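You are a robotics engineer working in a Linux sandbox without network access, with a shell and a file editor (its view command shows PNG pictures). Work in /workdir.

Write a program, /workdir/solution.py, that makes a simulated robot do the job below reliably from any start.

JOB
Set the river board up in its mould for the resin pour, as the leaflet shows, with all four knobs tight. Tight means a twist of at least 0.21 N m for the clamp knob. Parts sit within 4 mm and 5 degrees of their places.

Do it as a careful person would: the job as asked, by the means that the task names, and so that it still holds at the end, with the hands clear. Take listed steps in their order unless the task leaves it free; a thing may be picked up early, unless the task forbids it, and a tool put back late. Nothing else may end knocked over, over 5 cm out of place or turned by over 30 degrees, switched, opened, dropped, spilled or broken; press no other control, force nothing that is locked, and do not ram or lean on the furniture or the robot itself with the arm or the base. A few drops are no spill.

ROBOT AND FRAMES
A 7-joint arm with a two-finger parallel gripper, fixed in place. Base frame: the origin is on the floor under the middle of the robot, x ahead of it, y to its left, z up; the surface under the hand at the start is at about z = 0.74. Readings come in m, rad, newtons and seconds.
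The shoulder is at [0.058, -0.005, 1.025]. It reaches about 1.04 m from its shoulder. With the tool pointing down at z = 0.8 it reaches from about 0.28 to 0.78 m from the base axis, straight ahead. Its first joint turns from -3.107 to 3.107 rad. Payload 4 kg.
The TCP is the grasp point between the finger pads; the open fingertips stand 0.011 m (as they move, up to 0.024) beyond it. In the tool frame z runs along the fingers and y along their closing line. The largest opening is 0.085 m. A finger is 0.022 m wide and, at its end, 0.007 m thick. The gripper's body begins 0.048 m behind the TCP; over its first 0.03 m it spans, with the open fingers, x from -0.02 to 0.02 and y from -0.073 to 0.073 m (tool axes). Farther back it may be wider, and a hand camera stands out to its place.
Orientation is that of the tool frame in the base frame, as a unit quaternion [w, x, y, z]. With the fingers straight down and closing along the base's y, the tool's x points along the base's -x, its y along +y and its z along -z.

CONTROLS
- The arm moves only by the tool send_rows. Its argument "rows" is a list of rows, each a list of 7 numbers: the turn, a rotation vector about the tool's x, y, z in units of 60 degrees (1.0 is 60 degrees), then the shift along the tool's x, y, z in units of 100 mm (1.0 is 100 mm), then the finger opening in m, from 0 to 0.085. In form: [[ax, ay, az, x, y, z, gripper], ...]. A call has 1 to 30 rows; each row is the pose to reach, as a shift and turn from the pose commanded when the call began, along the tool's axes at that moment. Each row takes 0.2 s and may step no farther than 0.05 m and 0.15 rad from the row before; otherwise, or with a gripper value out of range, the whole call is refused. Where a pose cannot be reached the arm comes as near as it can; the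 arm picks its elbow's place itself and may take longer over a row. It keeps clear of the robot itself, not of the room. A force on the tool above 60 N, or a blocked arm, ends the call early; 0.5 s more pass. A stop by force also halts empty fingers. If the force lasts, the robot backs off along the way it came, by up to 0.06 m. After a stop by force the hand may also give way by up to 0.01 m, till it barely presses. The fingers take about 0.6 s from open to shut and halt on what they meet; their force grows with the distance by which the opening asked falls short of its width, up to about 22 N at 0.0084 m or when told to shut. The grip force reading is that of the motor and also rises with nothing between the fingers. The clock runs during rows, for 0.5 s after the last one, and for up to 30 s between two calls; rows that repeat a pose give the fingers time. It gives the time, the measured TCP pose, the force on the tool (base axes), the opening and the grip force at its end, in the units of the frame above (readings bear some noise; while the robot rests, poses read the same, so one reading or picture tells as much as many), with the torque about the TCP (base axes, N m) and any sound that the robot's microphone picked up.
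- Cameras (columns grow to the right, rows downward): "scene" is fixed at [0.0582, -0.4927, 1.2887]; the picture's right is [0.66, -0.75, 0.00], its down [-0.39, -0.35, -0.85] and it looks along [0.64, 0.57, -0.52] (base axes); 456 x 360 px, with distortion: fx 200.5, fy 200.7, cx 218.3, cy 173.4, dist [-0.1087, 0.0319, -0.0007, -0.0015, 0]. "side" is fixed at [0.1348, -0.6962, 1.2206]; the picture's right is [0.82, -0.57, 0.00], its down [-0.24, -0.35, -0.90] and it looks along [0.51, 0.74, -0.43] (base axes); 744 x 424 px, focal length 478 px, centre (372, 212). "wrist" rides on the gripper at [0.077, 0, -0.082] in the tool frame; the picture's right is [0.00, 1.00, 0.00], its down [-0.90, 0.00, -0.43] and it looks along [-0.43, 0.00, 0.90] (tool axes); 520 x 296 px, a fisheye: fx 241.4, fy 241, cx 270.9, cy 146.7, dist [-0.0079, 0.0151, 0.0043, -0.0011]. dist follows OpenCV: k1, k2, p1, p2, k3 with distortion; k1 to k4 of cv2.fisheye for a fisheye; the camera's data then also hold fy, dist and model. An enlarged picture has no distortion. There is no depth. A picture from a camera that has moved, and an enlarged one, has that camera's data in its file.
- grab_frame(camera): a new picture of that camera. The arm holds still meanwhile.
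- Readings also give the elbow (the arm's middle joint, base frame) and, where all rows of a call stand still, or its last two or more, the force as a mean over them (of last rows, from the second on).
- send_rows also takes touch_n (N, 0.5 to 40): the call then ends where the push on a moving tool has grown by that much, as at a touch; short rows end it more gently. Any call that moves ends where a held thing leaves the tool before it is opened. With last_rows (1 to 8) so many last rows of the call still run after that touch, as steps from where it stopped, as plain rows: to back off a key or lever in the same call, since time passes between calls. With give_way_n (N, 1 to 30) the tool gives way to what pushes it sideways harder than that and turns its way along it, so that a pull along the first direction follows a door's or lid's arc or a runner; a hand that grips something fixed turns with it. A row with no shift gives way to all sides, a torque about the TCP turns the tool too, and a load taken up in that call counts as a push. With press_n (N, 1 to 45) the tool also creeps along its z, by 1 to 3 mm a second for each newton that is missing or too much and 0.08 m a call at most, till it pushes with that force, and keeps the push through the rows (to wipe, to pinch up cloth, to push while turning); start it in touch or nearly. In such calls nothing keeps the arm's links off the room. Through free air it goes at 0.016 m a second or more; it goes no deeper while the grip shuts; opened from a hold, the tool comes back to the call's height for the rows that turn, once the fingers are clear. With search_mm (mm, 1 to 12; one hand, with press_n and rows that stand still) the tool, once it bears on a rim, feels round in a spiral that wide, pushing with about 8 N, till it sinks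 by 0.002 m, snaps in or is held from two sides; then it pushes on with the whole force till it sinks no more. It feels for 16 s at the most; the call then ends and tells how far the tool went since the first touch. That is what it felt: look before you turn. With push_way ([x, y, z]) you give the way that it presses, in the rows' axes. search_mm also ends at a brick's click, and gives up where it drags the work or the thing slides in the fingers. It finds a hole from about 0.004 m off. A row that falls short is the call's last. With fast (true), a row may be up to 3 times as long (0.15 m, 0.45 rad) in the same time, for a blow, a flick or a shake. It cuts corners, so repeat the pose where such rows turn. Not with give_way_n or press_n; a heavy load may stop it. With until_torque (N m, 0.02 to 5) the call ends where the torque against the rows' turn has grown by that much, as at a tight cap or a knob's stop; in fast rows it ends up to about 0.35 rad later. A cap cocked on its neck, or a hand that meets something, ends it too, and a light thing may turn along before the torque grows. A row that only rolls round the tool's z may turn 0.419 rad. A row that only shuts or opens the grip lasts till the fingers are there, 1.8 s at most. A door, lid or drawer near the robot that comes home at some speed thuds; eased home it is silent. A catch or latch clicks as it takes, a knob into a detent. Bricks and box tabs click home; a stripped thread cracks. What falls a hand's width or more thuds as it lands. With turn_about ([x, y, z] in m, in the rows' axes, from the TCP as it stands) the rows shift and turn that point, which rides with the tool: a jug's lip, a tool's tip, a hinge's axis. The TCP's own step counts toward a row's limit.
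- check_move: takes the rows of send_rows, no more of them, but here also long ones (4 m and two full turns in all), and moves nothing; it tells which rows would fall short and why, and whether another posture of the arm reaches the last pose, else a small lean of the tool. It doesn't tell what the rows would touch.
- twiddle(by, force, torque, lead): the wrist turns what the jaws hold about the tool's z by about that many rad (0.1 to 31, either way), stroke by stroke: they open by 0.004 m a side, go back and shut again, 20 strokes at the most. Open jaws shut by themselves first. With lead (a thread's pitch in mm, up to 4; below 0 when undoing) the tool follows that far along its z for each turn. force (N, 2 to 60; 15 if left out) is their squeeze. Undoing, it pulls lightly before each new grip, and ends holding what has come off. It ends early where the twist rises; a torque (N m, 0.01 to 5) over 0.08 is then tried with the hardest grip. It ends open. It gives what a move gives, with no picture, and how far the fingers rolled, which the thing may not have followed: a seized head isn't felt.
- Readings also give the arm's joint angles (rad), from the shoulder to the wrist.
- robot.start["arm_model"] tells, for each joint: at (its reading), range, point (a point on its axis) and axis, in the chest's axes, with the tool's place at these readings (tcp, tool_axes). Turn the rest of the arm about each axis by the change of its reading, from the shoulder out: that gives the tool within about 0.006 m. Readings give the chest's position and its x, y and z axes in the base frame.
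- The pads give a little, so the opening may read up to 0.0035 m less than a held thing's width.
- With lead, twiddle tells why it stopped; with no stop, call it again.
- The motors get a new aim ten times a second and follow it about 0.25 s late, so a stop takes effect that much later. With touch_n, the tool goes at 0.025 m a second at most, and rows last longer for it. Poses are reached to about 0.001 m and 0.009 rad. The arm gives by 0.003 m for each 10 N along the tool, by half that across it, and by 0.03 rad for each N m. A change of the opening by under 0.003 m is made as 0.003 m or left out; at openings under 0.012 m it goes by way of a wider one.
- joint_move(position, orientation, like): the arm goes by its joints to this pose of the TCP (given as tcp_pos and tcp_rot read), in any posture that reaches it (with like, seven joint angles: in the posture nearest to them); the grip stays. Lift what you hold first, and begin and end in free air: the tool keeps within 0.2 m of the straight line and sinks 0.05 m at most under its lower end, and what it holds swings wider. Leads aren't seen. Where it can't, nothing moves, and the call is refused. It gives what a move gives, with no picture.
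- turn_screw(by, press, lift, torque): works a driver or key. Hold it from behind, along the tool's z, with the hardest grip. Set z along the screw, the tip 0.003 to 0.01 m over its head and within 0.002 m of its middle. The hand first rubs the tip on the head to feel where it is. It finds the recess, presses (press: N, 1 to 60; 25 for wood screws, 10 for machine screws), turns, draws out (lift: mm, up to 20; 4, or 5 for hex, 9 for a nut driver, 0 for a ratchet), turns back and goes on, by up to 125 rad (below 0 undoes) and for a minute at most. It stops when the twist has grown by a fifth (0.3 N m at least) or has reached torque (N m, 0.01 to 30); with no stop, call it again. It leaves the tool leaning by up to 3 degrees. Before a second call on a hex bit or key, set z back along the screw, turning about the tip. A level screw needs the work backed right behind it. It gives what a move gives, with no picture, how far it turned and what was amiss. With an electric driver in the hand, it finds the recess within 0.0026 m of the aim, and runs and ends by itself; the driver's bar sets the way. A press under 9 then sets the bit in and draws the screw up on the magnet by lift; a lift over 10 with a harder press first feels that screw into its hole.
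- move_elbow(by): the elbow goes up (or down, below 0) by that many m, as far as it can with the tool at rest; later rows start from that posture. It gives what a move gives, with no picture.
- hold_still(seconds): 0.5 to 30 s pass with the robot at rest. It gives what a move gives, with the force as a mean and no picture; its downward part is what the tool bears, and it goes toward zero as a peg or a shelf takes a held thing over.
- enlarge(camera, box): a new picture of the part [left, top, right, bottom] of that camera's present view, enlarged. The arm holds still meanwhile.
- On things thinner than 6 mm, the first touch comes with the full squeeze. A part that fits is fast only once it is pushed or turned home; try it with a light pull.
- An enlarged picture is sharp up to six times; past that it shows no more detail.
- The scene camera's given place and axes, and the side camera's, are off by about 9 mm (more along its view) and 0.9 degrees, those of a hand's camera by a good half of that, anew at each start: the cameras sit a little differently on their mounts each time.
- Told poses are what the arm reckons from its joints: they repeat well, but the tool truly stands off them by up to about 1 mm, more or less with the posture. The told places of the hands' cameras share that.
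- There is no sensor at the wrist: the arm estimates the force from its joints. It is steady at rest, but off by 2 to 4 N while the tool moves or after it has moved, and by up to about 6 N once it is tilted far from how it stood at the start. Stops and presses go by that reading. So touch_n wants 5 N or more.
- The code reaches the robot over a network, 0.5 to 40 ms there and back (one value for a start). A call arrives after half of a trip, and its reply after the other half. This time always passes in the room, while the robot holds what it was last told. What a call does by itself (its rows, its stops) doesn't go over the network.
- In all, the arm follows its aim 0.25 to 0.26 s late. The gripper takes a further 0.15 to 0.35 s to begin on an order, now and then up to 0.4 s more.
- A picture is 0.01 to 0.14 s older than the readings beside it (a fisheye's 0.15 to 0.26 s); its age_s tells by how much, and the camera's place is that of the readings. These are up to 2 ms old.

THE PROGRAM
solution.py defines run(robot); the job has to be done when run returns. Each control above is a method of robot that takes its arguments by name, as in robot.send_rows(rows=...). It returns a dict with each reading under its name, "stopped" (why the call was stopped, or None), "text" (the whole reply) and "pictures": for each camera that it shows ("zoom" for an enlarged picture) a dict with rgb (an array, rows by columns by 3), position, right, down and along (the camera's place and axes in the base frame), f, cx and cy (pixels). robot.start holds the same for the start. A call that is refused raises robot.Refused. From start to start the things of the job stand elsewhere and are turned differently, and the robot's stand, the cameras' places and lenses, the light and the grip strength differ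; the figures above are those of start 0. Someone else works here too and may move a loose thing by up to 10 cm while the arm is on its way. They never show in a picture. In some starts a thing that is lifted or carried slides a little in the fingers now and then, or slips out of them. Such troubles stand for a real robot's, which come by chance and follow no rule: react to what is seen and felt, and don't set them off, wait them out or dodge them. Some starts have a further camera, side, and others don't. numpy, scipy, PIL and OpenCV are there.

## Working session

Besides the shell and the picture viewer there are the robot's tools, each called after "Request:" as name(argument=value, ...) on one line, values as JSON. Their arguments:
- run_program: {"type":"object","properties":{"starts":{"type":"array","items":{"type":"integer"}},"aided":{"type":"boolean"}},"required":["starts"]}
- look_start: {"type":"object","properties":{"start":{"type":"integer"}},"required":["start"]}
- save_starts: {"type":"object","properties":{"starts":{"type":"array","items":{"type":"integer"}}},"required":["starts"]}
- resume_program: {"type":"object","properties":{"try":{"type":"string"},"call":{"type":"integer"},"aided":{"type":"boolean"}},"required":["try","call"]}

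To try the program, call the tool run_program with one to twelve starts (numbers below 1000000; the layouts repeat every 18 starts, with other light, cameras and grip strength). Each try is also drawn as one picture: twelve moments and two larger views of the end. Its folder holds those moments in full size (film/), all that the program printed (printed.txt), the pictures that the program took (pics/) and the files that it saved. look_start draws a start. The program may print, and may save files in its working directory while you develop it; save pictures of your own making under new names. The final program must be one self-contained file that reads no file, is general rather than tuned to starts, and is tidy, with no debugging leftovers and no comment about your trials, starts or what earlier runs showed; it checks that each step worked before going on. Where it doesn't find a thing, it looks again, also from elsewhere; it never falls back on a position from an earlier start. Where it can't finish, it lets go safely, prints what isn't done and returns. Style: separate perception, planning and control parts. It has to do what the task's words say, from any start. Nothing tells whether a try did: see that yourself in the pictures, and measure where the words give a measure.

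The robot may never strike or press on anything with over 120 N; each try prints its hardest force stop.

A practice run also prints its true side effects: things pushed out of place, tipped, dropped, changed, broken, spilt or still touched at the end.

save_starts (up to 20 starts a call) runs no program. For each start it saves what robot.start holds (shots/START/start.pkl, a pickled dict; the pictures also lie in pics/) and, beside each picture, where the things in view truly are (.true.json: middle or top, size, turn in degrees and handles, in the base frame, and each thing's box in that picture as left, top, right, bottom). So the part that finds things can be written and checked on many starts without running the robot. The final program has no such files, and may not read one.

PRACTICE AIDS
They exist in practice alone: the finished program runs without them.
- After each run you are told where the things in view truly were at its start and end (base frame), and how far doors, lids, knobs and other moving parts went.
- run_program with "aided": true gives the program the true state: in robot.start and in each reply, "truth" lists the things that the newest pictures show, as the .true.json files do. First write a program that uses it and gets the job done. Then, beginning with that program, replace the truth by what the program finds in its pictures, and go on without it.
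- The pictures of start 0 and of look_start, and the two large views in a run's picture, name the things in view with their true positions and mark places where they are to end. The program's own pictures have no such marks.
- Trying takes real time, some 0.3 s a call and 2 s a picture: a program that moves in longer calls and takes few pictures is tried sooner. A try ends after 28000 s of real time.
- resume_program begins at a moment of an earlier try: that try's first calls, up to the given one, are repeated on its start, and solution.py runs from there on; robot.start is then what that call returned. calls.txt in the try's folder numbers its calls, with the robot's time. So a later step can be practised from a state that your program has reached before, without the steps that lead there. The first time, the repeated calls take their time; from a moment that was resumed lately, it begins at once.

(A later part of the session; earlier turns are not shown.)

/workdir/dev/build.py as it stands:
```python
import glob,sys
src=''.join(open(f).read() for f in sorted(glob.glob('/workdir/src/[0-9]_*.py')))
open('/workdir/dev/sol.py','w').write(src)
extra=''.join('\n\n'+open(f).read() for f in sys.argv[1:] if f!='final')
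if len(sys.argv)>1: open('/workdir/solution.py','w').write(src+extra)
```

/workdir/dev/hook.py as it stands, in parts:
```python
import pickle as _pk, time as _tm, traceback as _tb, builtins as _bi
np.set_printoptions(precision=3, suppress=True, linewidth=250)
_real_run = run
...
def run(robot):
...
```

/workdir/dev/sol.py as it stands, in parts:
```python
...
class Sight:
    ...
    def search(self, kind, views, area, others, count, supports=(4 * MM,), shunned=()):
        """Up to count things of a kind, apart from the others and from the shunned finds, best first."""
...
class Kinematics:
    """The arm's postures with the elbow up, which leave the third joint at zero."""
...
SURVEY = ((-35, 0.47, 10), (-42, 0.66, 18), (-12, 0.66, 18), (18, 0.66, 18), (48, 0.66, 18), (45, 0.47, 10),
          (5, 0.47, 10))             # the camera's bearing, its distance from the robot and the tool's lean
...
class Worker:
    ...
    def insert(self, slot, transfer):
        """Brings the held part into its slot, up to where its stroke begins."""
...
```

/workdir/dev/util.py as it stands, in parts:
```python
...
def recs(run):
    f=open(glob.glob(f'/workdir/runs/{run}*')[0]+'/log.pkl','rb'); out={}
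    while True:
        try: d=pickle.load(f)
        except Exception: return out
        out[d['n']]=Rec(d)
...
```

Request:
run_program(starts=[19,20,22,23,24,26,27,28,29,31,32,34])

```text
start 19: the program ran to its end; ended at 2308 s after 954 calls; force stops 0; side effects: none; picture: runs/018_start19/film.png
truly, at the start (base frame, m): mould base middle [0.63, 0.03, 0.785], turned -90.0 degrees; long mould wall middle [0.574, 0.458, 0.768], turned 2.0 degrees; short mould wall middle [0.681, -0.287, 0.768], turned -90.0 degrees; hold-down bar middle [0.661, -0.177, 0.756], turned -90.0 degrees; long mould wall middle [0.575, 0.409, 0.768], turned 2.0 degrees; short mould wall middle [0.681, -0.342, 0.768], turned -90.0 degrees; hold-down bar middle [0.661, -0.232, 0.756], turned -90.0 degrees; dark wood slab middle [0.577, 0.348, 0.758], turned 2.0 degrees; pale wood slab middle [0.579, 0.253, 0.758], turned 2.0 degrees; bow-tie key middle [0.425, -0.128, 0.752], turned 120.0 degrees; bow-tie key middle [0.49, -0.233, 0.763], turned -90.0 degrees; bow-tie key middle [0.49, -0.288, 0.763], turned -90.0 degrees; pressure pad middle [0.741, -0.401, 0.758], turned -90.0 degrees; pressure pad middle [0.702, -0.449, 0.752], turned -176.0 degrees; pressure pad middle [0.631, -0.401, 0.758], turned -90.0 degrees; pressure pad middle [0.569, -0.38, 0.758], turned -59.0 degrees
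truly, at the end (base frame, m): mould base middle [0.63, 0.031, 0.785], turned -90.0 degrees; long mould wall middle [0.551, 0.031, 0.78], turned -90.0 degrees; short mould wall middle [0.629, -0.1, 0.78], turned -90.0 degrees; hold-down bar middle [0.629, 0.126, 0.808], turned -90.0 degrees; long mould wall middle [0.71, 0.031, 0.78], turned 90.0 degrees; short mould wall middle [0.631, 0.162, 0.78], turned -90.0 degrees; hold-down bar middle [0.631, -0.064, 0.808], turned -90.0 degrees; dark wood slab middle [0.587, 0.032, 0.77], turned -90.0 degrees; pale wood slab middle [0.673, 0.031, 0.77], turned -90.0 degrees; bow-tie key middle [0.637, -0.017, 0.775], turned -90.0 degrees; bow-tie key middle [0.633, 0.031, 0.775], turned -90.0 degrees; bow-tie key middle [0.628, 0.08, 0.775], turned -91.0 degrees; pressure pad middle [0.678, 0.126, 0.79], turned -13.0 degrees; pressure pad middle [0.583, 0.126, 0.79], turned 13.0 degrees; pressure pad middle [0.679, -0.064, 0.79], turned -48.0 degrees; pressure pad middle [0.583, -0.064, 0.79], turned -16.0 degrees
Setback: the short wall doesn't sit fast in its place.
Setback: the dark slab slipped out of the fingers.
solution.py:1902: UserWarning: Gimbal lock detected. Setting third angle to zero since it is not possible to uniquely determine all angles.
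  if (not enter or name in ('lower',)) and not (name == 'check_slot' and _D['n'] < 30 and r.quality < 0.3): _log('<', name, '' if enter or name in ('in_hand', 'calibrate') else _s(a[0]), '->', _s(r), '%.1fs' % (_tm.process_time() - t) if _tm.process_time() - t > 1 else '')
solution.py:1887: UserWarning: Gimbal lock detected. Setting third angle to zero since it is not possible to uniquely determine all angles.
  if isinstance(a, (list, tuple)): return '[' + ' '.join(_s(x) for x in a[:8]) + ']'
Setback: the key slipped out of the fingers.
Setback: the key slipped out of the fingers.
The board is set up and its knobs are tight.
placed 19 clock 2308 real 3648 cpu 165

start 20: the program ran to its end; ended at 2158 s after 774 calls; force stops 0; side effects: none; picture: runs/018_start20/film.png
truly, at the start (base frame, m): mould base middle [0.53, 0.13, 0.785], turned -90.0 degrees; long mould wall middle [0.478, 0.56, 0.768], turned 2.0 degrees; short mould wall middle [0.764, -0.185, 0.76], turned -12.0 degrees; hold-down bar middle [0.56, -0.078, 0.756], turned -90.0 degrees; long mould wall middle [0.48, 0.511, 0.768], turned 2.0 degrees; short mould wall middle [0.58, -0.243, 0.768], turned -90.0 degrees; hold-down bar middle [0.56, -0.133, 0.756], turned -90.0 degrees; dark wood slab middle [0.482, 0.449, 0.758], turned 2.0 degrees; pale wood slab middle [0.486, 0.355, 0.758], turned 2.0 degrees; bow-tie key middle [0.389, -0.078, 0.763], turned -90.0 degrees; bow-tie key middle [0.389, -0.133, 0.763], turned -90.0 degrees; bow-tie key middle [0.389, -0.188, 0.763], turned -90.0 degrees; pressure pad middle [0.652, -0.336, 0.754], turned 168.0 degrees; pressure pad middle [0.598, -0.321, 0.758], turned -46.0 degrees; pressure pad middle [0.53, -0.302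, 0.758], turned -90.0 degrees; pressure pad middle [0.475, -0.302, 0.758], turned -90.0 degrees
truly, at the end (base frame, m): mould base middle [0.53, 0.129, 0.785], turned -90.0 degrees; long mould wall middle [0.609, 0.13, 0.78], turned 90.0 degrees; short mould wall middle [0.53, 0.261, 0.78], turned 90.0 degrees; hold-down bar middle [0.531, 0.225, 0.808], turned -90.0 degrees; long mould wall middle [0.451, 0.13, 0.78], turned -90.0 degrees; short mould wall middle [0.529, -0.001, 0.78], turned -90.0 degrees; hold-down bar middle [0.529, 0.034, 0.808], turned -90.0 degrees; dark wood slab middle [0.487, 0.131, 0.77], turned -90.0 degrees; pale wood slab middle [0.572, 0.13, 0.77], turned -90.0 degrees; bow-tie key middle [0.536, 0.083, 0.775], turned -91.0 degrees; bow-tie key middle [0.532, 0.131, 0.775], turned -92.0 degrees; bow-tie key middle [0.527, 0.179, 0.775], turned -92.0 degrees; pressure pad middle [0.579, 0.225, 0.79], turned -73.0 degrees; pressure pad middle [0.579, 0.034, 0.79], turned -10.0 degrees; pressure pad middle [0.483, 0.036, 0.79], turned -55.0 degrees; pressure pad middle [0.483, 0.225, 0.79], turned -49.0 degrees
The board is set up and its knobs are tight.
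placed 19 clock 2158 real 3650 cpu 132

start 22: the program ran to its end; ended at 1921 s after 695 calls; force stops 0; side effects: none; picture: runs/018_start22/film.png
truly, at the start (base frame, m): mould base middle [0.53, 0.18, 0.785], turned -90.0 degrees; long mould wall middle [0.513, 0.611, 0.768], turned -2.0 degrees; short mould wall middle [0.58, -0.138, 0.768], turned -90.0 degrees; hold-down bar middle [0.56, -0.028, 0.756], turned -90.0 degrees; long mould wall middle [0.511, 0.562, 0.768], turned -2.0 degrees; short mould wall middle [0.58, -0.193, 0.768], turned -90.0 degrees; hold-down bar middle [0.56, -0.083, 0.756], turned -90.0 degrees; dark wood slab middle [0.509, 0.501, 0.758], turned -2.0 degrees; pale wood slab middle [0.506, 0.406, 0.758], turned -2.0 degrees; bow-tie key middle [0.384, 0.023, 0.76], turned 3.0 degrees; bow-tie key middle [0.389, -0.083, 0.763], turned -90.0 degrees; bow-tie key middle [0.389, -0.138, 0.763], turned -90.0 degrees; pressure pad middle [0.643, -0.231, 0.758], turned 46.0 degrees; pressure pad middle [0.585, -0.252, 0.758], turned -90.0 degrees; pressure pad middle [0.53, -0.252, 0.758], turned -90.0 degrees; pressure pad middle [0.475, -0.252, 0.758], turned -90.0 degrees
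truly, at the end (base frame, m): mould base middle [0.53, 0.18, 0.785], turned -90.0 degrees; long mould wall middle [0.61, 0.18, 0.78], turned 90.0 degrees; short mould wall middle [0.531, 0.048, 0.78], turned -90.0 degrees; hold-down bar middle [0.53, 0.086, 0.808], turned -90.0 degrees; long mould wall middle [0.452, 0.18, 0.78], turned -90.0 degrees; short mould wall middle [0.531, 0.311, 0.78], turned -90.0 degrees; hold-down bar middle [0.529, 0.275, 0.808], turned -90.0 degrees; dark wood slab middle [0.488, 0.179, 0.77], turned -90.0 degrees; pale wood slab middle [0.573, 0.181, 0.77], turned -90.0 degrees; bow-tie key middle [0.537, 0.132, 0.775], turned 92.0 degrees; bow-tie key middle [0.533, 0.18, 0.775], turned -89.0 degrees; bow-tie key middle [0.528, 0.228, 0.775], turned -88.0 degrees; pressure pad middle [0.484, 0.275, 0.79], turned 75.0 degrees; pressure pad middle [0.485, 0.085, 0.79], turned -61.0 degrees; pressure pad middle [0.58, 0.085, 0.79], turned -56.0 degrees; pressure pad middle [0.578, 0.276, 0.79], turned -24.0 degrees
Setback: the pad doesn't sit fast in its place.
The board is set up and its knobs are tight.
placed 19 clock 1921 real 3334 cpu 140

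start 23: the program ran to its end; ended at 2153 s after 716 calls; force stops 0; side effects: none; picture: runs/018_start23/film.png
truly, at the start (base frame, m): mould base middle [0.548, 0.131, 0.785], turned -91.0 degrees; long mould wall middle [0.478, 0.565, 0.768], turned 3.0 degrees; short mould wall middle [0.703, -0.182, 0.765], turned -89.0 degrees; hold-down bar middle [0.559, -0.073, 0.756], turned -90.0 degrees; long mould wall middle [0.481, 0.516, 0.768], turned 3.0 degrees; short mould wall middle [0.554, -0.231, 0.768], turned -99.0 degrees; hold-down bar middle [0.559, -0.128, 0.756], turned -90.0 degrees; dark wood slab middle [0.484, 0.454, 0.758], turned 3.0 degrees; pale wood slab middle [0.49, 0.36, 0.758], turned 3.0 degrees; bow-tie key middle [0.388, -0.073, 0.763], turned -90.0 degrees; bow-tie key middle [0.388, -0.128, 0.763], turned -90.0 degrees; bow-tie key middle [0.388, -0.183, 0.763], turned -90.0 degrees; pressure pad middle [0.648, -0.331, 0.754], turned 109.0 degrees; pressure pad middle [0.609, -0.281, 0.758], turned 10.0 degrees; pressure pad middle [0.518, -0.287, 0.758], turned -8.0 degrees; pressure pad middle [0.474, -0.297, 0.758], turned -90.0 degrees
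truly, at the end (base frame, m): mould base middle [0.548, 0.131, 0.785], turned -91.0 degrees; long mould wall middle [0.627, 0.13, 0.78], turned 89.0 degrees; short mould wall middle [0.547, 0.0, 0.78], turned -91.0 degrees; hold-down bar middle [0.549, 0.226, 0.808], turned -91.0 degrees; long mould wall middle [0.468, 0.133, 0.78], turned -91.0 degrees; short mould wall middle [0.549, 0.263, 0.78], turned -91.0 degrees; hold-down bar middle [0.546, 0.036, 0.808], turned -91.0 degrees; dark wood slab middle [0.504, 0.133, 0.77], turned -91.0 degrees; pale wood slab middle [0.59, 0.131, 0.77], turned -90.0 degrees; bow-tie key middle [0.549, 0.132, 0.775], turned -91.0 degrees; bow-tie key middle [0.544, 0.18, 0.775], turned -91.0 degrees; bow-tie key middle [0.553, 0.084, 0.775], turned -91.0 degrees; pressure pad middle [0.501, 0.227, 0.79], turned -165.0 degrees; pressure pad middle [0.594, 0.036, 0.79], turned 32.0 degrees; pressure pad middle [0.596, 0.226, 0.79], turned 24.0 degrees; pressure pad middle [0.499, 0.037, 0.79], turned -59.0 degrees
Setback: the fingers met something on their way to the pale slab.
The board is set up and its knobs are tight.
placed 19 clock 2153 real 3592 cpu 131

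start 24: the program ran to its end; ended at 1975 s after 709 calls; force stops 0; side effects: none; picture: runs/018_start24/film.png
truly, at the start (base frame, m): mould base middle [0.48, 0.08, 0.785], turned -90.0 degrees; long mould wall middle [0.45, 0.512, 0.768], turned 0.0 degrees; short mould wall middle [0.726, -0.219, 0.76], turned 13.0 degrees; hold-down bar middle [0.51, -0.128, 0.756], turned -90.0 degrees; long mould wall middle [0.45, 0.463, 0.768], turned 0.0 degrees; short mould wall middle [0.53, -0.293, 0.768], turned -90.0 degrees; hold-down bar middle [0.51, -0.183, 0.756], turned -90.0 degrees; dark wood slab middle [0.45, 0.402, 0.758], turned 0.0 degrees; pale wood slab middle [0.45, 0.307, 0.758], turned 0.0 degrees; bow-tie key middle [0.347, -0.068, 0.759], turned -172.0 degrees; bow-tie key middle [0.314, -0.171, 0.763], turned 70.0 degrees; bow-tie key middle [0.339, -0.238, 0.763], turned -90.0 degrees; pressure pad middle [0.626, -0.374, 0.754], turned 63.0 degrees; pressure pad middle [0.569, -0.385, 0.754], turned 9.0 degrees; pressure pad middle [0.552, -0.343, 0.758], turned 99.0 degrees; pressure pad middle [0.425, -0.352, 0.758], turned -90.0 degrees
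truly, at the end (base frame, m): mould base middle [0.48, 0.08, 0.785], turned -90.0 degrees; long mould wall middle [0.559, 0.08, 0.78], turned 90.0 degrees; short mould wall middle [0.479, -0.052, 0.78], turned 90.0 degrees; hold-down bar middle [0.48, -0.016, 0.808], turned -90.0 degrees; long mould wall middle [0.4, 0.079, 0.78], turned -90.0 degrees; short mould wall middle [0.48, 0.211, 0.78], turned -90.0 degrees; hold-down bar middle [0.48, 0.175, 0.808], turned -90.0 degrees; dark wood slab middle [0.437, 0.078, 0.77], turned -90.0 degrees; pale wood slab middle [0.523, 0.079, 0.77], turned -90.0 degrees; bow-tie key middle [0.483, 0.079, 0.775], turned -89.0 degrees; bow-tie key middle [0.477, 0.127, 0.775], turned 91.0 degrees; bow-tie key middle [0.485, 0.031, 0.775], turned -89.0 degrees; pressure pad middle [0.433, -0.016, 0.79], turned -84.0 degrees; pressure pad middle [0.528, 0.174, 0.79], turned 83.0 degrees; pressure pad middle [0.528, -0.015, 0.79], turned 135.0 degrees; pressure pad middle [0.431, 0.173, 0.79], turned -58.0 degrees
Setback: the arm couldn't get there.
The board is set up and its knobs are tight.
placed 19 clock 1975 real 3250 cpu 115

start 26: the program ran to its end; ended at 2530 s after 1057 calls; force stops 0; side effects: none; picture: runs/018_start26/film.png
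truly, at the start (base frame, m): mould base middle [0.58, 0.18, 0.785], turned -90.0 degrees; long mould wall middle [0.554, 0.607, 0.768], turned -2.0 degrees; short mould wall middle [0.63, -0.138, 0.768], turned -90.0 degrees; hold-down bar middle [0.61, -0.028, 0.756], turned -90.0 degrees; long mould wall middle [0.553, 0.558, 0.768], turned -2.0 degrees; short mould wall middle [0.63, -0.193, 0.768], turned -90.0 degrees; hold-down bar middle [0.61, -0.083, 0.756], turned -90.0 degrees; dark wood slab middle [0.551, 0.497, 0.758], turned -2.0 degrees; pale wood slab middle [0.548, 0.402, 0.758], turned -2.0 degrees; bow-tie key middle [0.398, 0.054, 0.755], turned -67.0 degrees; bow-tie key middle [0.439, -0.083, 0.763], turned -90.0 degrees; bow-tie key middle [0.468, -0.172, 0.763], turned 179.0 degrees; pressure pad middle [0.683, -0.245, 0.758], turned -65.0 degrees; pressure pad middle [0.477, -0.301, 0.752], turned 2.0 degrees; pressure pad middle [0.618, -0.245, 0.758], turned -9.0 degrees; pressure pad middle [0.521, -0.299, 0.752], turned 180.0 degrees
truly, at the end (base frame, m): mould base middle [0.58, 0.18, 0.785], turned -90.0 degrees; long mould wall middle [0.659, 0.179, 0.78], turned 90.0 degrees; short mould wall middle [0.58, 0.048, 0.78], turned -90.0 degrees; hold-down bar middle [0.579, 0.275, 0.808], turned -90.0 degrees; long mould wall middle [0.5, 0.18, 0.78], turned -90.0 degrees; short mould wall middle [0.579, 0.31, 0.78], turned -90.0 degrees; hold-down bar middle [0.58, 0.085, 0.808], turned -91.0 degrees; dark wood slab middle [0.537, 0.178, 0.77], turned -90.0 degrees; pale wood slab middle [0.622, 0.179, 0.77], turned -90.0 degrees; bow-tie key middle [0.586, 0.13, 0.775], turned -90.0 degrees; bow-tie key middle [0.577,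 0.226, 0.775], turned -90.0 degrees; bow-tie key middle [0.583, 0.179, 0.775], turned -89.0 degrees; pressure pad middle [0.627, 0.274, 0.79], turned -16.0 degrees; pressure pad middle [0.533, 0.274, 0.79], turned 8.0 degrees; pressure pad middle [0.628, 0.084, 0.79], turned 19.0 degrees; pressure pad middle [0.532, 0.084, 0.79], turned -65.0 degrees
Setback: the bar doesn't sit fast in its place.
Setback: the arm couldn't get there.
Setback: the arm couldn't get there.
Setback: the arm couldn't get there.
Setback: the arm couldn't get there.
Setback: the arm couldn't get there.
Setback: the arm couldn't get there.
Setback: the arm couldn't get there.
Setback: the arm couldn't get there.
Setback: the arm couldn't get there.
Setback: the arm couldn't get there.
Setback: the arm couldn't get there.
The board is set up and its knobs are tight.
placed 19 clock 2530 real 3850 cpu 181

start 27: the program ran to its end; ended at 2803 s after 1897 calls; force stops 0; side effects: none; picture: runs/018_start27/film.png
truly, at the start (base frame, m): mould base middle [0.613, 0.232, 0.785], turned -88.0 degrees; long mould wall middle [0.55, 0.662, 0.768], turned 0.0 degrees; short mould wall middle [0.63, -0.088, 0.768], turned -90.0 degrees; hold-down bar middle [0.61, 0.022, 0.756], turned -90.0 degrees; long mould wall middle [0.526, 0.616, 0.768], turned -178.0 degrees; short mould wall middle [0.63, -0.143, 0.768], turned -90.0 degrees; hold-down bar middle [0.61, -0.033, 0.756], turned -90.0 degrees; dark wood slab middle [0.55, 0.552, 0.758], turned 0.0 degrees; pale wood slab middle [0.55, 0.457, 0.758], turned 0.0 degrees; bow-tie key middle [0.393, 0.069, 0.76], turned 30.0 degrees; bow-tie key middle [0.4, -0.028, 0.763], turned -93.0 degrees; bow-tie key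 middle [0.439, -0.088, 0.763], turned -90.0 degrees; pressure pad middle [0.726, -0.186, 0.754], turned -110.0 degrees; pressure pad middle [0.635, -0.202, 0.758], turned -90.0 degrees; pressure pad middle [0.58, -0.202, 0.758], turned -90.0 degrees; pressure pad middle [0.525, -0.202, 0.758], turned -90.0 degrees
truly, at the end (base frame, m): mould base middle [0.613, 0.232, 0.785], turned -88.0 degrees; long mould wall middle [0.692, 0.235, 0.78], turned 93.0 degrees; short mould wall middle [0.607, 0.362, 0.78], turned -88.0 degrees; hold-down bar middle [0.609, 0.326, 0.808], turned -88.0 degrees; long mould wall middle [0.533, 0.228, 0.78], turned -88.0 degrees; short mould wall middle [0.618, 0.1, 0.78], turned -88.0 degrees; hold-down bar middle [0.618, 0.137, 0.808], turned -88.0 degrees; dark wood slab middle [0.57, 0.229, 0.77], turned -88.0 degrees; pale wood slab middle [0.655, 0.234, 0.77], turned -87.0 degrees; bow-tie key middle [0.622, 0.183, 0.775], turned 93.0 degrees; bow-tie key middle [0.608, 0.279, 0.775], turned -87.0 degrees; bow-tie key middle [0.616, 0.231, 0.775], turned -87.0 degrees; pressure pad middle [0.562, 0.323, 0.79], turned 45.0 degrees; pressure pad middle [0.664, 0.139, 0.79], turned -65.0 degrees; pressure pad middle [0.657, 0.329, 0.79], turned -72.0 degrees; pressure pad middle [0.57, 0.134, 0.79], turned -69.0 degrees
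Setback: the bar isn't where it was.
Setback: the knob couldn't be turned the right way up.
Setback: the knob couldn't be turned the right way up.
Setback: the knob couldn't be turned the right way up.
Setback: the knob couldn't be turned the right way up.
Setback: the knob couldn't be turned the right way up.
Setback: the knob couldn't be turned the right way up.
Setback: the knob couldn't be turned the right way up.
Setback: the knob couldn't be turned the right way up.
Setback: the knob couldn't be turned the right way up.
Setback: the knob couldn't be turned the right way up.
Not done: placing 3 of the knobs; tightening all four knobs
placed 16 clock 2803 real 3858 cpu 330

start 28: the program ran to its end; ended at 2210 s after 745 calls; force stops 0; side effects: none; picture: runs/018_start28/film.png
truly, at the start (base frame, m): mould base middle [0.43, 0.08, 0.785], turned -90.0 degrees; long mould wall middle [0.4, 0.512, 0.768], turned 0.0 degrees; short mould wall middle [0.48, -0.238, 0.768], turned -90.0 degrees; hold-down bar middle [0.46, -0.128, 0.756], turned -90.0 degrees; long mould wall middle [0.4, 0.463, 0.768], turned 0.0 degrees; short mould wall middle [0.48, -0.293, 0.768], turned -90.0 degrees; hold-down bar middle [0.46, -0.183, 0.756], turned -90.0 degrees; dark wood slab middle [0.4, 0.402, 0.758], turned 0.0 degrees; pale wood slab middle [0.4, 0.307, 0.758], turned 0.0 degrees; bow-tie key middle [0.258, -0.094, 0.761], turned 19.0 degrees; bow-tie key middle [0.273, -0.177, 0.763], turned 81.0 degrees; bow-tie key middle [0.347, -0.232, 0.763], turned -80.0 degrees; pressure pad middle [0.543, -0.385, 0.754], turned -142.0 degrees; pressure pad middle [0.459, -0.348, 0.758], turned 112.0 degrees; pressure pad middle [0.38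, -0.363, 0.758], turned 119.0 degrees; pressure pad middle [0.376, -0.317, 0.758], turned 101.0 degrees
truly, at the end (base frame, m): mould base middle [0.43, 0.08, 0.785], turned -90.0 degrees; long mould wall middle [0.35, 0.08, 0.78], turned -90.0 degrees; short mould wall middle [0.429, -0.051, 0.78], turned -90.0 degrees; hold-down bar middle [0.43, 0.175, 0.808], turned -90.0 degrees; long mould wall middle [0.509, 0.079, 0.78], turned 90.0 degrees; short mould wall middle [0.43, 0.21, 0.78], turned -90.0 degrees; hold-down bar middle [0.429, -0.015, 0.808], turned -90.0 degrees; dark wood slab middle [0.387, 0.08, 0.77], turned -90.0 degrees; pale wood slab middle [0.473, 0.079, 0.77], turned -90.0 degrees; bow-tie key middle [0.432, 0.08, 0.775], turned 89.0 degrees; bow-tie key middle [0.436, 0.032, 0.775], turned 89.0 degrees; bow-tie key middle [0.428, 0.127, 0.775], turned -91.0 degrees; pressure pad middle [0.381, 0.174, 0.79], turned -28.0 degrees; pressure pad middle [0.382, -0.015, 0.79], turned 147.0 degrees; pressure pad middle [0.478, -0.016, 0.79], turned 164.0 degrees; pressure pad middle [0.478, 0.174, 0.79], turned 179.0 degrees
Setback: the bar doesn't sit fast in its place.
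The board is set up and its knobs are tight.
placed 19 clock 2210 real 3614 cpu 161

start 29: the program ran to its end; ended at 1899 s after 694 calls; force stops 0; side effects: none; picture: runs/018_start29/film.png
truly, at the start (base frame, m): mould base middle [0.48, 0.13, 0.785], turned -90.0 degrees; long mould wall middle [0.458, 0.561, 0.768], turned -3.0 degrees; short mould wall middle [0.656, -0.214, 0.76], turned -168.0 degrees; hold-down bar middle [0.51, -0.078, 0.756], turned -90.0 degrees; long mould wall middle [0.456, 0.512, 0.768], turned -3.0 degrees; short mould wall middle [0.53, -0.243, 0.768], turned -90.0 degrees; hold-down bar middle [0.51, -0.133, 0.756], turned -90.0 degrees; dark wood slab middle [0.42, 0.46, 0.758], turned 179.0 degrees; pale wood slab middle [0.448, 0.356, 0.758], turned -3.0 degrees; bow-tie key middle [0.318, -0.041, 0.761], turned 45.0 degrees; bow-tie key middle [0.339, -0.133, 0.763], turned -90.0 degrees; bow-tie key middle [0.382, -0.177, 0.763], turned 86.0 degrees; pressure pad middle [0.588, -0.287, 0.758], turned 10.0 degrees; pressure pad middle [0.542, -0.306, 0.758], turned -42.0 degrees; pressure pad middle [0.48, -0.302, 0.758], turned -90.0 degrees; pressure pad middle [0.425, -0.302, 0.758], turned -90.0 degrees
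truly, at the end (base frame, m): mould base middle [0.48, 0.13, 0.785], turned -90.0 degrees; long mould wall middle [0.4, 0.131, 0.78], turned -90.0 degrees; short mould wall middle [0.48, -0.001, 0.78], turned -90.0 degrees; hold-down bar middle [0.48, 0.226, 0.808], turned -90.0 degrees; long mould wall middle [0.559, 0.131, 0.78], turned 90.0 degrees; short mould wall middle [0.479, 0.262, 0.78], turned -90.0 degrees; hold-down bar middle [0.479, 0.036, 0.808], turned -90.0 degrees; dark wood slab middle [0.438, 0.13, 0.77], turned -90.0 degrees; pale wood slab middle [0.523, 0.132, 0.77], turned -90.0 degrees; bow-tie key middle [0.478, 0.18, 0.775], turned 91.0 degrees; bow-tie key middle [0.484, 0.131, 0.775], turned -89.0 degrees; bow-tie key middle [0.487, 0.083, 0.775], turned 92.0 degrees; pressure pad middle [0.527, 0.226, 0.79], turned 67.0 degrees; pressure pad middle [0.433, 0.036, 0.79], turned -17.0 degrees; pressure pad middle [0.432, 0.225, 0.79], turned -61.0 degrees; pressure pad middle [0.528, 0.037, 0.79], turned -45.0 degrees
The board is set up and its knobs are tight.
placed 19 clock 1899 real 3304 cpu 137

start 31: the program ran to its end; ended at 706 s after 342 calls; force stops 0; side effects: none; picture: runs/018_start31/film.png
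truly, at the start (base frame, m): mould base middle [0.438, 0.23, 0.785], turned -89.0 degrees; long mould wall middle [0.433, 0.712, 0.749], turned 179.0 degrees; short mould wall middle [0.48, -0.088, 0.768], turned -90.0 degrees; hold-down bar middle [0.46, 0.022, 0.756], turned -90.0 degrees; long mould wall middle [0.487, 0.62, 0.768], turned -179.0 degrees; short mould wall middle [0.48, -0.143, 0.768], turned -90.0 degrees; hold-down bar middle [0.46, -0.033, 0.756], turned -90.0 degrees; dark wood slab middle [0.398, 0.558, 0.758], turned -1.0 degrees; pale wood slab middle [0.396, 0.463, 0.758], turned -1.0 degrees; bow-tie key middle [0.289, 0.022, 0.763], turned -90.0 degrees; bow-tie key middle [0.289, -0.033, 0.763], turned -90.0 degrees; bow-tie key middle [0.341, -0.087, 0.763], turned 84.0 degrees; pressure pad middle [0.558, -0.219, 0.758], turned 71.0 degrees; pressure pad middle [0.496, -0.188, 0.758], turned 139.0 degrees; pressure pad middle [0.43, -0.202, 0.758], turned -90.0 degrees; pressure pad middle [0.364, -0.249, 0.752], turned -4.0 degrees
truly, at the end (base frame, m): mould base middle [0.438, 0.23, 0.785], turned -89.0 degrees; long mould wall middle [0.433, 0.712, 0.749], turned 179.0 degrees; short mould wall middle [0.48, -0.088, 0.768], turned -90.0 degrees; hold-down bar middle [0.46, 0.022, 0.756], turned -90.0 degrees; long mould wall middle [0.517, 0.232, 0.78], turned 91.0 degrees; short mould wall middle [0.48, -0.143, 0.768], turned -90.0 degrees; hold-down bar middle [0.46, -0.033, 0.756], turned -90.0 degrees; dark wood slab middle [0.398, 0.558, 0.758], turned -1.0 degrees; pale wood slab middle [0.396, 0.463, 0.758], turned -1.0 degrees; bow-tie key middle [0.289, 0.022, 0.763], turned -90.0 degrees; bow-tie key middle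 [0.289, -0.033, 0.763], turned -90.0 degrees; bow-tie key middle [0.341, -0.087, 0.763], turned 84.0 degrees; pressure pad middle [0.558, -0.219, 0.758], turned 71.0 degrees; pressure pad middle [0.496, -0.188, 0.758], turned 139.0 degrees; pressure pad middle [0.43, -0.202, 0.758], turned -90.0 degrees; pressure pad middle [0.364, -0.249, 0.752], turned -4.0 degrees
Setback: there is no way to take the long wall.
Setback: there is no way to take the long wall.
Setback: there is no way to take the long wall.
Setback: there is no way to take the long wall.
Setback: there is no way to take the long wall.
Setback: there is no way to take the long wall.
Setback: there is no way to take the long wall.
Setback: there is no way to take the long wall.
Setback: there is no way to take the long wall.
Setback: there is no way to take the long wall.
Not done: placing 1 of the long walls; placing 2 of the short walls; placing 2 of the slabs; placing 3 of the keys; placing 4 of the pads; placing 2 of the bars; placing 4 of the knobs; tightening all four knobs
placed 1 clock 706 real 1277 cpu 306

start 32: the program ran to its end; ended at 2219 s after 803 calls; force stops 0; side effects: none; picture: runs/018_start32/film.png
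truly, at the start (base frame, m): mould base middle [0.501, 0.086, 0.785], turned 0.0 degrees; long mould wall middle [0.484, 0.507, 0.768], turned -2.0 degrees; short mould wall middle [0.796, -0.202, 0.76], turned -153.0 degrees; hold-down bar middle [0.56, -0.128, 0.756], turned -90.0 degrees; long mould wall middle [0.482, 0.458, 0.768], turned -2.0 degrees; short mould wall middle [0.58, -0.293, 0.768], turned -90.0 degrees; hold-down bar middle [0.56, -0.183, 0.756], turned -90.0 degrees; dark wood slab middle [0.479, 0.397, 0.758], turned -2.0 degrees; pale wood slab middle [0.475, 0.302, 0.758], turned -2.0 degrees; bow-tie key middle [0.389, -0.128, 0.763], turned -90.0 degrees; bow-tie key middle [0.342, -0.288, 0.763], turned 84.0 degrees; bow-tie key middle [0.389, -0.238, 0.763], turned -90.0 degrees; pressure pad middle [0.663, -0.372, 0.758], turned -88.0 degrees; pressure pad middle [0.585, -0.352, 0.758], turned -90.0 degrees; pressure pad middle [0.54, -0.373, 0.758], turned -121.0 degrees; pressure pad middle [0.475, -0.352, 0.758], turned -90.0 degrees
truly, at the end (base frame, m): mould base middle [0.501, 0.086, 0.785], turned 0.0 degrees; long mould wall middle [0.5, 0.165, 0.78], turned -180.0 degrees; short mould wall middle [0.37, 0.084, 0.78], turned -179.0 degrees; hold-down bar middle [0.596, 0.087, 0.808], turned 0.0 degrees; long mould wall middle [0.502, 0.006, 0.78], turned 0.0 degrees; short mould wall middle [0.632, 0.086, 0.78], turned 1.0 degrees; hold-down bar middle [0.407, 0.084, 0.808], turned 0.0 degrees; dark wood slab middle [0.502, 0.042, 0.77], turned 0.0 degrees; pale wood slab middle [0.5, 0.128, 0.77], turned 0.0 degrees; bow-tie key middle [0.501, 0.088, 0.775], turned 1.0 degrees; bow-tie key middle [0.453, 0.082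, 0.775], turned -179.0 degrees; bow-tie key middle [0.548, 0.09, 0.775], turned 1.0 degrees; pressure pad middle [0.408, 0.036, 0.79], turned -117.0 degrees; pressure pad middle [0.597, 0.038, 0.79], turned 36.0 degrees; pressure pad middle [0.407, 0.134, 0.79], turned -24.0 degrees; pressure pad middle [0.596, 0.133, 0.79], turned 42.0 degrees
Setback: the short wall slipped out of the fingers.
solution.py:1902: UserWarning: Gimbal lock detected. Setting third angle to zero since it is not possible to uniquely determine all angles.
  if (not enter or name in ('lower',)) and not (name == 'check_slot' and _D['n'] < 30 and r.quality < 0.3): _log('<', name, '' if enter or name in ('in_hand', 'calibrate') else _s(a[0]), '->', _s(r), '%.1fs' % (_tm.process_time() - t) if _tm.process_time() - t > 1 else '')
solution.py:1887: UserWarning: Gimbal lock detected. Setting third angle to zero since it is not possible to uniquely determine all angles.
  if isinstance(a, (list, tuple)): return '[' + ' '.join(_s(x) for x in a[:8]) + ']'
Setback: the short wall slipped out of the fingers.
Setback: the key isn't where it was.
The board is set up and its knobs are tight.
placed 19 clock 2219 real 3563 cpu 141

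start 34: the program ran to its end; ended at 1924 s after 674 calls; force stops 0; side effects: none; picture: runs/018_start34/film.png
truly, at the start (base frame, m): mould base middle [0.58, 0.23, 0.785], turned -90.0 degrees; long mould wall middle [0.573, 0.694, 0.766], turned -16.0 degrees; short mould wall middle [0.829, -0.102, 0.76], turned -17.0 degrees; hold-down bar middle [0.61, 0.022, 0.756], turned -90.0 degrees; long mould wall middle [0.55, 0.613, 0.768], turned 0.0 degrees; short mould wall middle [0.63, -0.143, 0.768], turned -90.0 degrees; hold-down bar middle [0.61, -0.033, 0.756], turned -90.0 degrees; dark wood slab middle [0.55, 0.552, 0.758], turned 0.0 degrees; pale wood slab middle [0.55, 0.457, 0.758], turned 0.0 degrees; bow-tie key middle [0.426, 0.084, 0.759], turned -171.0 degrees; bow-tie key middle [0.439, -0.033, 0.763], turned -90.0 degrees; bow-tie key middle [0.478, -0.078, 0.763], turned 99.0 degrees; pressure pad middle [0.724, -0.196, 0.754], turned 153.0 degrees; pressure pad middle [0.635, -0.202, 0.758], turned -90.0 degrees; pressure pad middle [0.58, -0.202, 0.758], turned -90.0 degrees; pressure pad middle [0.534, -0.193, 0.758], turned 82.0 degrees
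truly, at the end (base frame, m): mould base middle [0.58, 0.23, 0.785], turned -90.0 degrees; long mould wall middle [0.659, 0.231, 0.78], turned 90.0 degrees; short mould wall middle [0.58, 0.099, 0.78], turned 90.0 degrees; hold-down bar middle [0.58, 0.136, 0.808], turned -90.0 degrees; long mould wall middle [0.5, 0.231, 0.78], turned -90.0 degrees; short mould wall middle [0.58, 0.362, 0.78], turned -90.0 degrees; hold-down bar middle [0.58, 0.326, 0.808], turned -90.0 degrees; dark wood slab middle [0.537, 0.23, 0.77], turned -90.0 degrees; pale wood slab middle [0.623, 0.232, 0.77], turned -90.0 degrees; bow-tie key middle [0.576, 0.279, 0.775], turned -89.0 degrees; bow-tie key middle [0.583, 0.231, 0.775], turned -89.0 degrees; bow-tie key middle [0.585, 0.183, 0.775], turned 91.0 degrees; pressure pad middle [0.533, 0.325, 0.79], turned -60.0 degrees; pressure pad middle [0.628, 0.136, 0.79], turned -71.0 degrees; pressure pad middle [0.629, 0.326, 0.79], turned -73.0 degrees; pressure pad middle [0.533, 0.135, 0.79], turned 109.0 degrees
The board is set up and its knobs are tight.
placed 19 clock 1924 real 3218 cpu 108
```

```bash
cd /workdir && sed -i "s/^np.set_printoptions(precision=3, suppress=True, linewidth=250)/import warnings; warnings.simplefilter('ignore'); np.set_printoptions(precision=3, suppress=True, linewidth=250)/" dev/hook.py && cat > dev/ev.py <<'EOF'
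# ev.py RUN: only the unusual fills
import sys,subprocess,re
for l in subprocess.run(['python','dev/sm.py',*sys.argv[1:]],capture_output=True,text=True).stdout.splitlines():
    parts=l.split('|'); out=[]
    for p in parts[1:]:
        p=re.sub(r' tw[\d.]+!?','',p)
        if re.search(r'!!|gone|SURVEY|feel-|q0|\(|TRACE',p) or p.count(' L')>1+p.count('SET'): out.append(p.strip()[:170])
    print(parts[0].split()[0][4:],' |'.join(out)[:900])
EOF
python dev/ev.py 018
```

```text
start19 86 short h103(-0.8 0.7 p-1) L3 feel- c115 q0.28 c121 q0.35 c127 q0.35 !!fill the short wall doesn't sit fast in its place |127 short h144(-0.4 4.8 p-1) L36 feel+ c |221 dark !!fill the dark slab slipped out of the fingers |279 key gone285 h296 L0 c |307 key h324(0.0 -1.5 p1) L0 c |335 key SET h354 L1 SET h378(-0.1 -0.1 p5) L-2 !!fill the key slipped out of the fingers |405 key SET !!fill the key slipped out of the fingers |591 pad SET h609(-0.2 -0.1 p-2) L-1 SET h633q0.38 L-0 h656 L0 c |697 bar h714 L15 feel- c |842 knob SURVEY SET h882 L-0 h904 L-1 c
start20 301 pad h318(-1.9 1.6 p-1) L-1 c |329 pad h347(-0.7 0.8 p-4) L0 c |582 knob SET h603(-3.4 -1.0 p-1) L0 h626 L-0 c c
start22 299 pad h316(-1.9 1.4 p1) L-1 c |327 pad h344q0.49 L1 c |355 pad h372(-1.3 0.8 p2) L-1 c |383 pad h400 L-0 c !!fill the pad doesn't sit fast in its place |452 bar h469 L16 feel- c
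start23 27 long h44 L58 feel- c |144 pale !!fill the fingers met something on their way to the pale slab |158 pale gone164 h182(1.8 1.9 p5) L1 c |265 key h282 L0 c293 q0.47 |350 pad gone356 h367 L-0 c |615 knob SURVEY h653 L-0 c
start24 56 long h74 L58 feel- c |219 key h236(-0.3 -0.9 p1) L0 c |247 key h264(-0.2 1.4 p-1) L-1 c |303 pad h320q0.47 L-0 c |331 pad h348(-0.6 0.1 p-4) L-0 c |359 pad h379(-2.2 0.3 p3) L1 c |596 knob !!fill the arm couldn't get there |608 knob SET h627 L0 h649(-2.0 3.5 p1) L-2 c
start26 115 short h132 L4 feel- c |275 key h292(-0.2 -1.3 p0) L2 c |418 pad SET h438(-3.4 2.7 p-3) L-3 h462 L1 c475 q0.58 |475 bar h494 L10 feel+ c508 q0.54 c516 q0.48 c524 q0.53 !!fill the bar doesn't sit fast in its place |524 bar h543 L15 feel- c |593 knob !!fill the arm couldn't get there |607 knob !!fill the arm couldn't get there |623 knob !!fill the arm couldn't get there |638 knob !!fill the arm couldn't get there |653 knob !!fill the arm couldn't get there |668 knob !!fill the arm couldn't get there |778 knob !!fill the arm couldn't get there |837 knob SURVEY SURVEY !!fill the arm couldn't get there |907 knob !!fill the arm couldn't get there |917 knob !!fill the arm couldn't get there |931 knob SURVEY !!fill the arm couldn't get there |974 knob h996 L1 c1021 q0.43
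start27 121 short SURVEY h159 L0 c |388 pad gone394 h405 L0 c |447 bar h464 L30 feel+ h472 L-0 c |483 bar !!fill the bar isn't where it was |493 bar gone499 h516 L16 feel+ c |568 knob SET h585 L0 SET h607 L0 SET h628 L1 SET h649 L0 SET h670 L1 SET h691 L-0 !!fill the knob couldn't be turned the right way up |701 knob SET h718 L0 SET h739 L0 SET h760 L-0 SET h781 L0 SET h802 L0 SET h823 L0 !!fill the knob couldn't be turned the right way up |834 knob SET h851 L-0 SET h872 L0 SET h893 L0 SET h914 L0 SET h935 L0 SET h956 L1 !!fill the knob couldn't be turned the right way up |966 knob SET h983 L1 SET h1004 L0 SET h1025 L0 SET h1046 L0 SET h1067 L0 SET h1088 L0 !!fill the knob couldn't be turned the right way up |1098 knob SET h1115 L0 SET h1136 L0 SET h1157 L1 SET h1178 L0 SET h1199 L1 SET h1220 L0 !!fill the knob couldn't be turned the right way up |1230 knob SET h1247 L1 SET h1268 L0 SET h1289 L1
start28 85 short gone91 h102 L0 c |412 bar SURVEY h452 L24 feel+ c464 q0.25 c470 q0.50 c476 q0.42 !!fill the bar doesn't sit fast in its place |580 knob gone586 h598 L-1 c |664 knob h685 L-0 c708 q0.57
start29 113 short h130(-1.7 -1.3 p0) L36 feel+ c |214 key h231 L20 feel- c
start31 58 long !!fill there is no way to take the long wall |64 long !!fill there is no way to take the long wall |70 long !!fill there is no way to take the long wall |76 long SURVEY SURVEY SURVEY SURVEY !!fill there is no way to take the long wall |169 long !!fill there is no way to take the long wall |175 long !!fill there is no way to take the long wall |181 long SURVEY SURVEY !!fill there is no way to take the long wall |233 long !!fill there is no way to take the long wall |239 long !!fill there is no way to take the long wall |245 long SURVEY SURVEY SURVEY SURVEY !!fill there is no way to take the long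 wall
start32 87 short !!fill the short wall slipped out of the fingers |109 short h127(-1.4 -1.3 p1) L-0 c |138 short SET h155(-1.0 1.6 p-1) L-2 SET h180(-1.2 3.2 p2) L1 SET h206 L-0 !!fill the short wall slipped out of the fingers |338 key h356 L20 feel+ c368 q0.54 |398 key !!fill the key isn't where it was |408 key gone414 h431 L21 feel+ c443 q0.59 |473 pad h490(-1.5 0.9 p-3) L-1 c |531 pad h548(-1.9 1.0 p-0) L-0 c |656 knob h674 L-0 c696 q0.59
start34 27 long h44(-2.5 5.9 p-3) L55 feel+ c |87 short h105(-1.4 7.3 p-1) L-4 c |334 pad h351 L-0 c362 q0.39 |391 pad h409 L-0 c421 q0.48 |421 bar h438 L17 feel+ h446(0.2 -0.1 p-3) L10 feel+ c |605 knob h623 L-1 c643 q0.53
```

```bash
cd /workdir && cat > dev/lx.sh <<'EOF'
#!/bin/bash
# lx.sh RUN from to [pattern] [width] : log lines without plain moves
awk -v a=$2 -v b=$3 '$1>=a && $1<=b' runs/$1/log.txt | grep -E "${4:-.}" | sed -E 's/^ *([0-9]+) +[0-9.]+ +/\1 /; s/ +/ /g; s/send_rows/rows/; s/pickup\[/[/g' | cut -c1-${5:-200}
EOF
chmod +x dev/lx.sh; dev/lx.sh 018_start27 568 640 "review|staging|transfer|moved" 260; echo; dev/lx.sh 018_start31 58 64 "review|staging|transfer"; echo; dev/lx.sh 018_start26 593 608 "." 170 | tail -16
```

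```text
574 review [v571 v574] knob(470.0 -142.0 761.8 | 159.1 -0.0 0.0)q0.75 gone [] 1.5s
574 < transfer knob(470.0 -142.0 761.8 | 159.1 -0.0 0.0)q0.75 -> None 
574 < staging knob(470.0 -142.0 761.8 | 159.1 -0.0 0.0)q0.75 -> transfer[[(-0.0 0.0 18.6 | 180.0 0.0 180.0) w29.1 b12 o51.1 c0.60] goal(540.0 -100.0 761.0 | 90.0 0.0 0.0) o39.1 c1.38] 
585 moved -0.8 0.1 -0.2 0.0 0.1 -0.0 0.83
596 review [v593 v596] knob(540.5 -100.9 761.9 | 94.8 0.0 0.0)q0.76 gone [] 1.3s
596 < transfer knob(540.5 -100.9 761.9 | 94.8 0.0 0.0)q0.76 -> None 
596 < staging knob(540.5 -100.9 761.9 | 94.8 0.0 0.0)q0.76 -> transfer[[(-0.0 -0.0 18.6 | -105.0 0.0 180.0) w29.0 b12 o51.0 c0.60] goal(540.0 -100.0 761.0 | 0.0 0.0 0.0) o39.0 c1.34] 
607 moved -0.6 0.2 0.4 0.0 0.1 -0.0 0.76
617 review [v614 v617] knob(540.5 -101.2 761.1 | -173.5 -0.0 0.0)q0.76 gone [] 1.6s
617 < transfer knob(540.5 -101.2 761.1 | -173.5 -0.0 0.0)q0.76 -> None 
617 < staging knob(540.5 -101.2 761.1 | -173.5 -0.0 0.0)q0.76 -> transfer[[(-0.0 0.0 18.6 | 150.0 0.0 180.0) w29.0 b12 o51.0 c0.60] goal(540.0 -100.0 761.0 | 150.0 0.0 0.0) o39.0 c1.45] 
628 moved -0.4 0.1 0.0 0.0 0.0 0.0 0.85
638 review [v635 v638] knob(540.8 -100.3 761.5 | -35.3 -0.0 -0.0)q0.78 gone [] 1.4s
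638 < transfer knob(540.8 -100.3 761.5 | -35.3 -0.0 -0.0)q0.78 -> None 
638 < staging knob(540.8 -100.3 761.5 | -35.3 -0.0 -0.0)q0.78 -> transfer[[(0.0 0.0 18.6 | 75.0 0.0 180.0) w29.0 b12 o51.0 c0.61] goal(540.0 -100.0 761.0 | 0.0 0.0 0.0) o39.0 c1.33] 

64 review [v61 v64] long wall(433.2 712.4 749.2 | 179.1 0.0 89.9)q0.71 gone [] 0.4s
64 < staging long wall(433.2 712.4 749.2 | 179.1 0.0 89.9)q0.71 -> None 6.5s

599 . rows 2 (453.6 -183.2 877.7 | -18.8 -12.0 -180.0) w31.6 F [ 0.3 -2.1 -0.6] q [-0.3 2. -0.5 3. ] 
601 review [v597 v601] knob(521.1 -164.7 760.2 | -5.7 0.0 -0.0)q0.79 gone [] 2.4s
601 < transfer knob(521.1 -164.7 760.2 | -5.7 0.0 -0.0)q0.79 -> transfer[[(0.0 0.0 18.6 | 75.0 0.0 180.0) w29.0 b12 o51.0 c0.67] goal(659.3 84.3 836.6 | -59.9 -0.0 0.0) o
601 > pick [knob(521.1 -164.7 760.2 | -5.7 0.0 -0.0)q0.79 [(0.0 0.0 18.6 | 75.0 0.0 180.0) w29.0 b12 o51.0 c0.67] [v597 v601]] 
602 . rows 1 (453.4 -183.5 877.7 | -19.3 -12.0 179.9) w51.6 F [-0.8 -1.7 -0.9] q [-0.3 2. -0.5 3. ] 
603 . rows 14 (498.8 -172.6 846.1 | 37.9 -2.6 176.6) w51.6 F [-0.1 -1.3 -1.3] q [-2.1 1.8 -2. 3.1] 
604 . rows 2 {'touch_n': 15} (498.5 -172.1 896.4 | 38.0 -2.5 176.5) w51.6 F [-1.1 -1.5 -1.7] q [-2.1 1.7 -2. 3.1] 
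605 . rows 6 (498.4 -172.2 895.9 | 38.0 -2.4 176.5) w51.6 F [-1.4 -1.2 -1.8] q [-2.1 1.7 -2. 3.1] 
606 . rows 3 {'touch_n': 15} (496.4 -169.9 939.2 | 38.0 -2.4 176.5) w51.6 F [-1.7 0.3 -3.1] q [-2.1 1.7 -2.1 3.1] 
607 . rows 6 (497.0 -169.0 937.9 | 38.0 -2.4 176.5) w51.6 F [-1.2 -0.5 -2.1] q [-2.1 1.7 -2.1 3.1] 
607 ! pick the arm couldn't get there
607 ! fill the arm couldn't get there
607 > recover [] 
607 > fill [slot knob[95. 79.]] 
607 > inspect [knob(390.4 -192.8 760.6 | -3.0 -0.0 0.0)q0.72 0] 
608 . move_elbow 0 {'by': 0.2} (497.0 -169.1 938.1 | 38.0 -2.4 176.5) w51.6 F [-1.1 -0.5 -2.1] q [-2.1 1.7 -2.1 3.1] 
```

```bash
cd /workdir && dev/lx.sh 018_start26 574 597 "^ *[0-9]+ +[0-9.]+ +\. " 400 | sed -E 's/F \[[^]]*\]//; s/\{.*\}//' | cut -c1-110; grep -h move_elbow runs/018_start20/log.txt | head -3 | cut -c1-200; python - <<'EOF' 2>&1 | grep -v Gimbal
import sys; sys.path.insert(0,'dev')
from util import *
R=recs('018_start27'); K=Kinematics(R[min(R)].d['start']); print(K.limits.T,K.reach,K.wrist,K.shoulder)
EOF
```

```text
574 . rows 4  (609.3 -27.9 777.7 | -0.1 0.2 -175.0) w43.6  q [-0.8 1.4 -1. 2.7] 
575 . rows 1 (609.3 -28.1 777.8 | -0.1 0.2 -175.0) w22.4  q [-0.8 1.4 -1. 2.7] 
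576 . rows 5 (609.5 -28.6 830.8 | -0.1 0.2 -175.0) w22.4  q [-0.8 1.4 -1.1 2.8] 
577 . rows 9 (578.6 245.0 872.1 | -0.2 0.2 -179.9) w22.4  q [-0.8 1.2 -1.2 2.3] 
580 . rows 1 (578.4 274.9 872.1 | -0.2 0.2 -179.7) w22.4  q [-0.8 1.2 -1.3 2.2] 
581 . rows 2 (578.2 274.5 864.5 | -0.2 0.2 -179.8) w22.4  q [-0.8 1.2 -1.2 2.2] 
582 . rows 14  (578.7 275.4 839.1 | -0.3 0.1 -179.8) w22.0  q [-0.8 1.2 -1.2 2.2] stopped in row 10: TOUCH 
583 . rows 2  (578.5 275.2 829.7 | 0.2 1.0 -179.5) w22.0  q [-0.8 1.2 -1.2 2.2] stopped in row 2: it sank and 
584 . rows 1 (578.5 275.2 829.7 | 0.3 1.0 -179.7) w31.6  q [-0.8 1.2 -1.2 2.2] 
585 . rows 4 (579.2 275.1 880.2 | 0.3 1.0 -179.5) w31.6  q [-0.8 1.2 -1.3 2.2] 
586 . move_elbow 0  (579.4 275.0 879.8 | 0.3 1.0 -179.7) w31.6  q [-0.3 1.2 -1.2 2.5] 
587 . rows 4 (510.4 198.0 983.1 | 19.6 -12.2 180.0) w31.6  q [-0.9 1.6 -1. 2.6] 
590 . move_elbow 0  (511.4 198.5 983.6 | 19.6 -12.1 -180.0) w31.6  q [-0.6 1.6 -1. 2.8] 
591 . rows 2 (538.1 122.4 983.6 | 19.6 -12.1 -179.9) w31.6  q [-0.9 1.6 -1. 2.8] 
594 . move_elbow 0  (537.9 122.8 983.5 | 19.6 -12.0 -180.0) w31.6  q [-0.5 1.6 -0.9 3. ] 
595 . rows 8 (479.4 -108.0 877.3 | -18.9 -11.9 180.0) w31.6  q [-0.7 2. -0.6 2.5] 
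 392  567.6    . move_elbow 0 {'by': 0.2} (450.7 -236.3 874.0 | -35.7 -11.9 179.8) w29.2 F [ 0.4  0.2 -0.9] q [0.5 2.  0.6 0.3]  
 478  682.6    . move_elbow 0 {'by': 0.2} (399.8 -218.0 877.7 | -37.9 -12.1 -179.9) w31.3 F [-0.3  0.1 -0.8] q [0.5 2.1 0.5 0.2]  
 612 1362.6    . move_elbow 0 {'by': 0.2} (407.6 -291.2 868.4 | -45.0 -12.0 -180.0) w39.3 F [-1.1 -0.1 -1.3] q [0.4 2.  0.5 0.2]  
[[-3.054 -2.199 -3.054  0.035 -3.054 -2.042 -3.054]
 [ 3.054  2.199  3.054  2.531  3.054  2.042  3.054]] 0.727236228084061 [-0.    -0.    -0.309] [ 0.064 -0.003  1.025]
```

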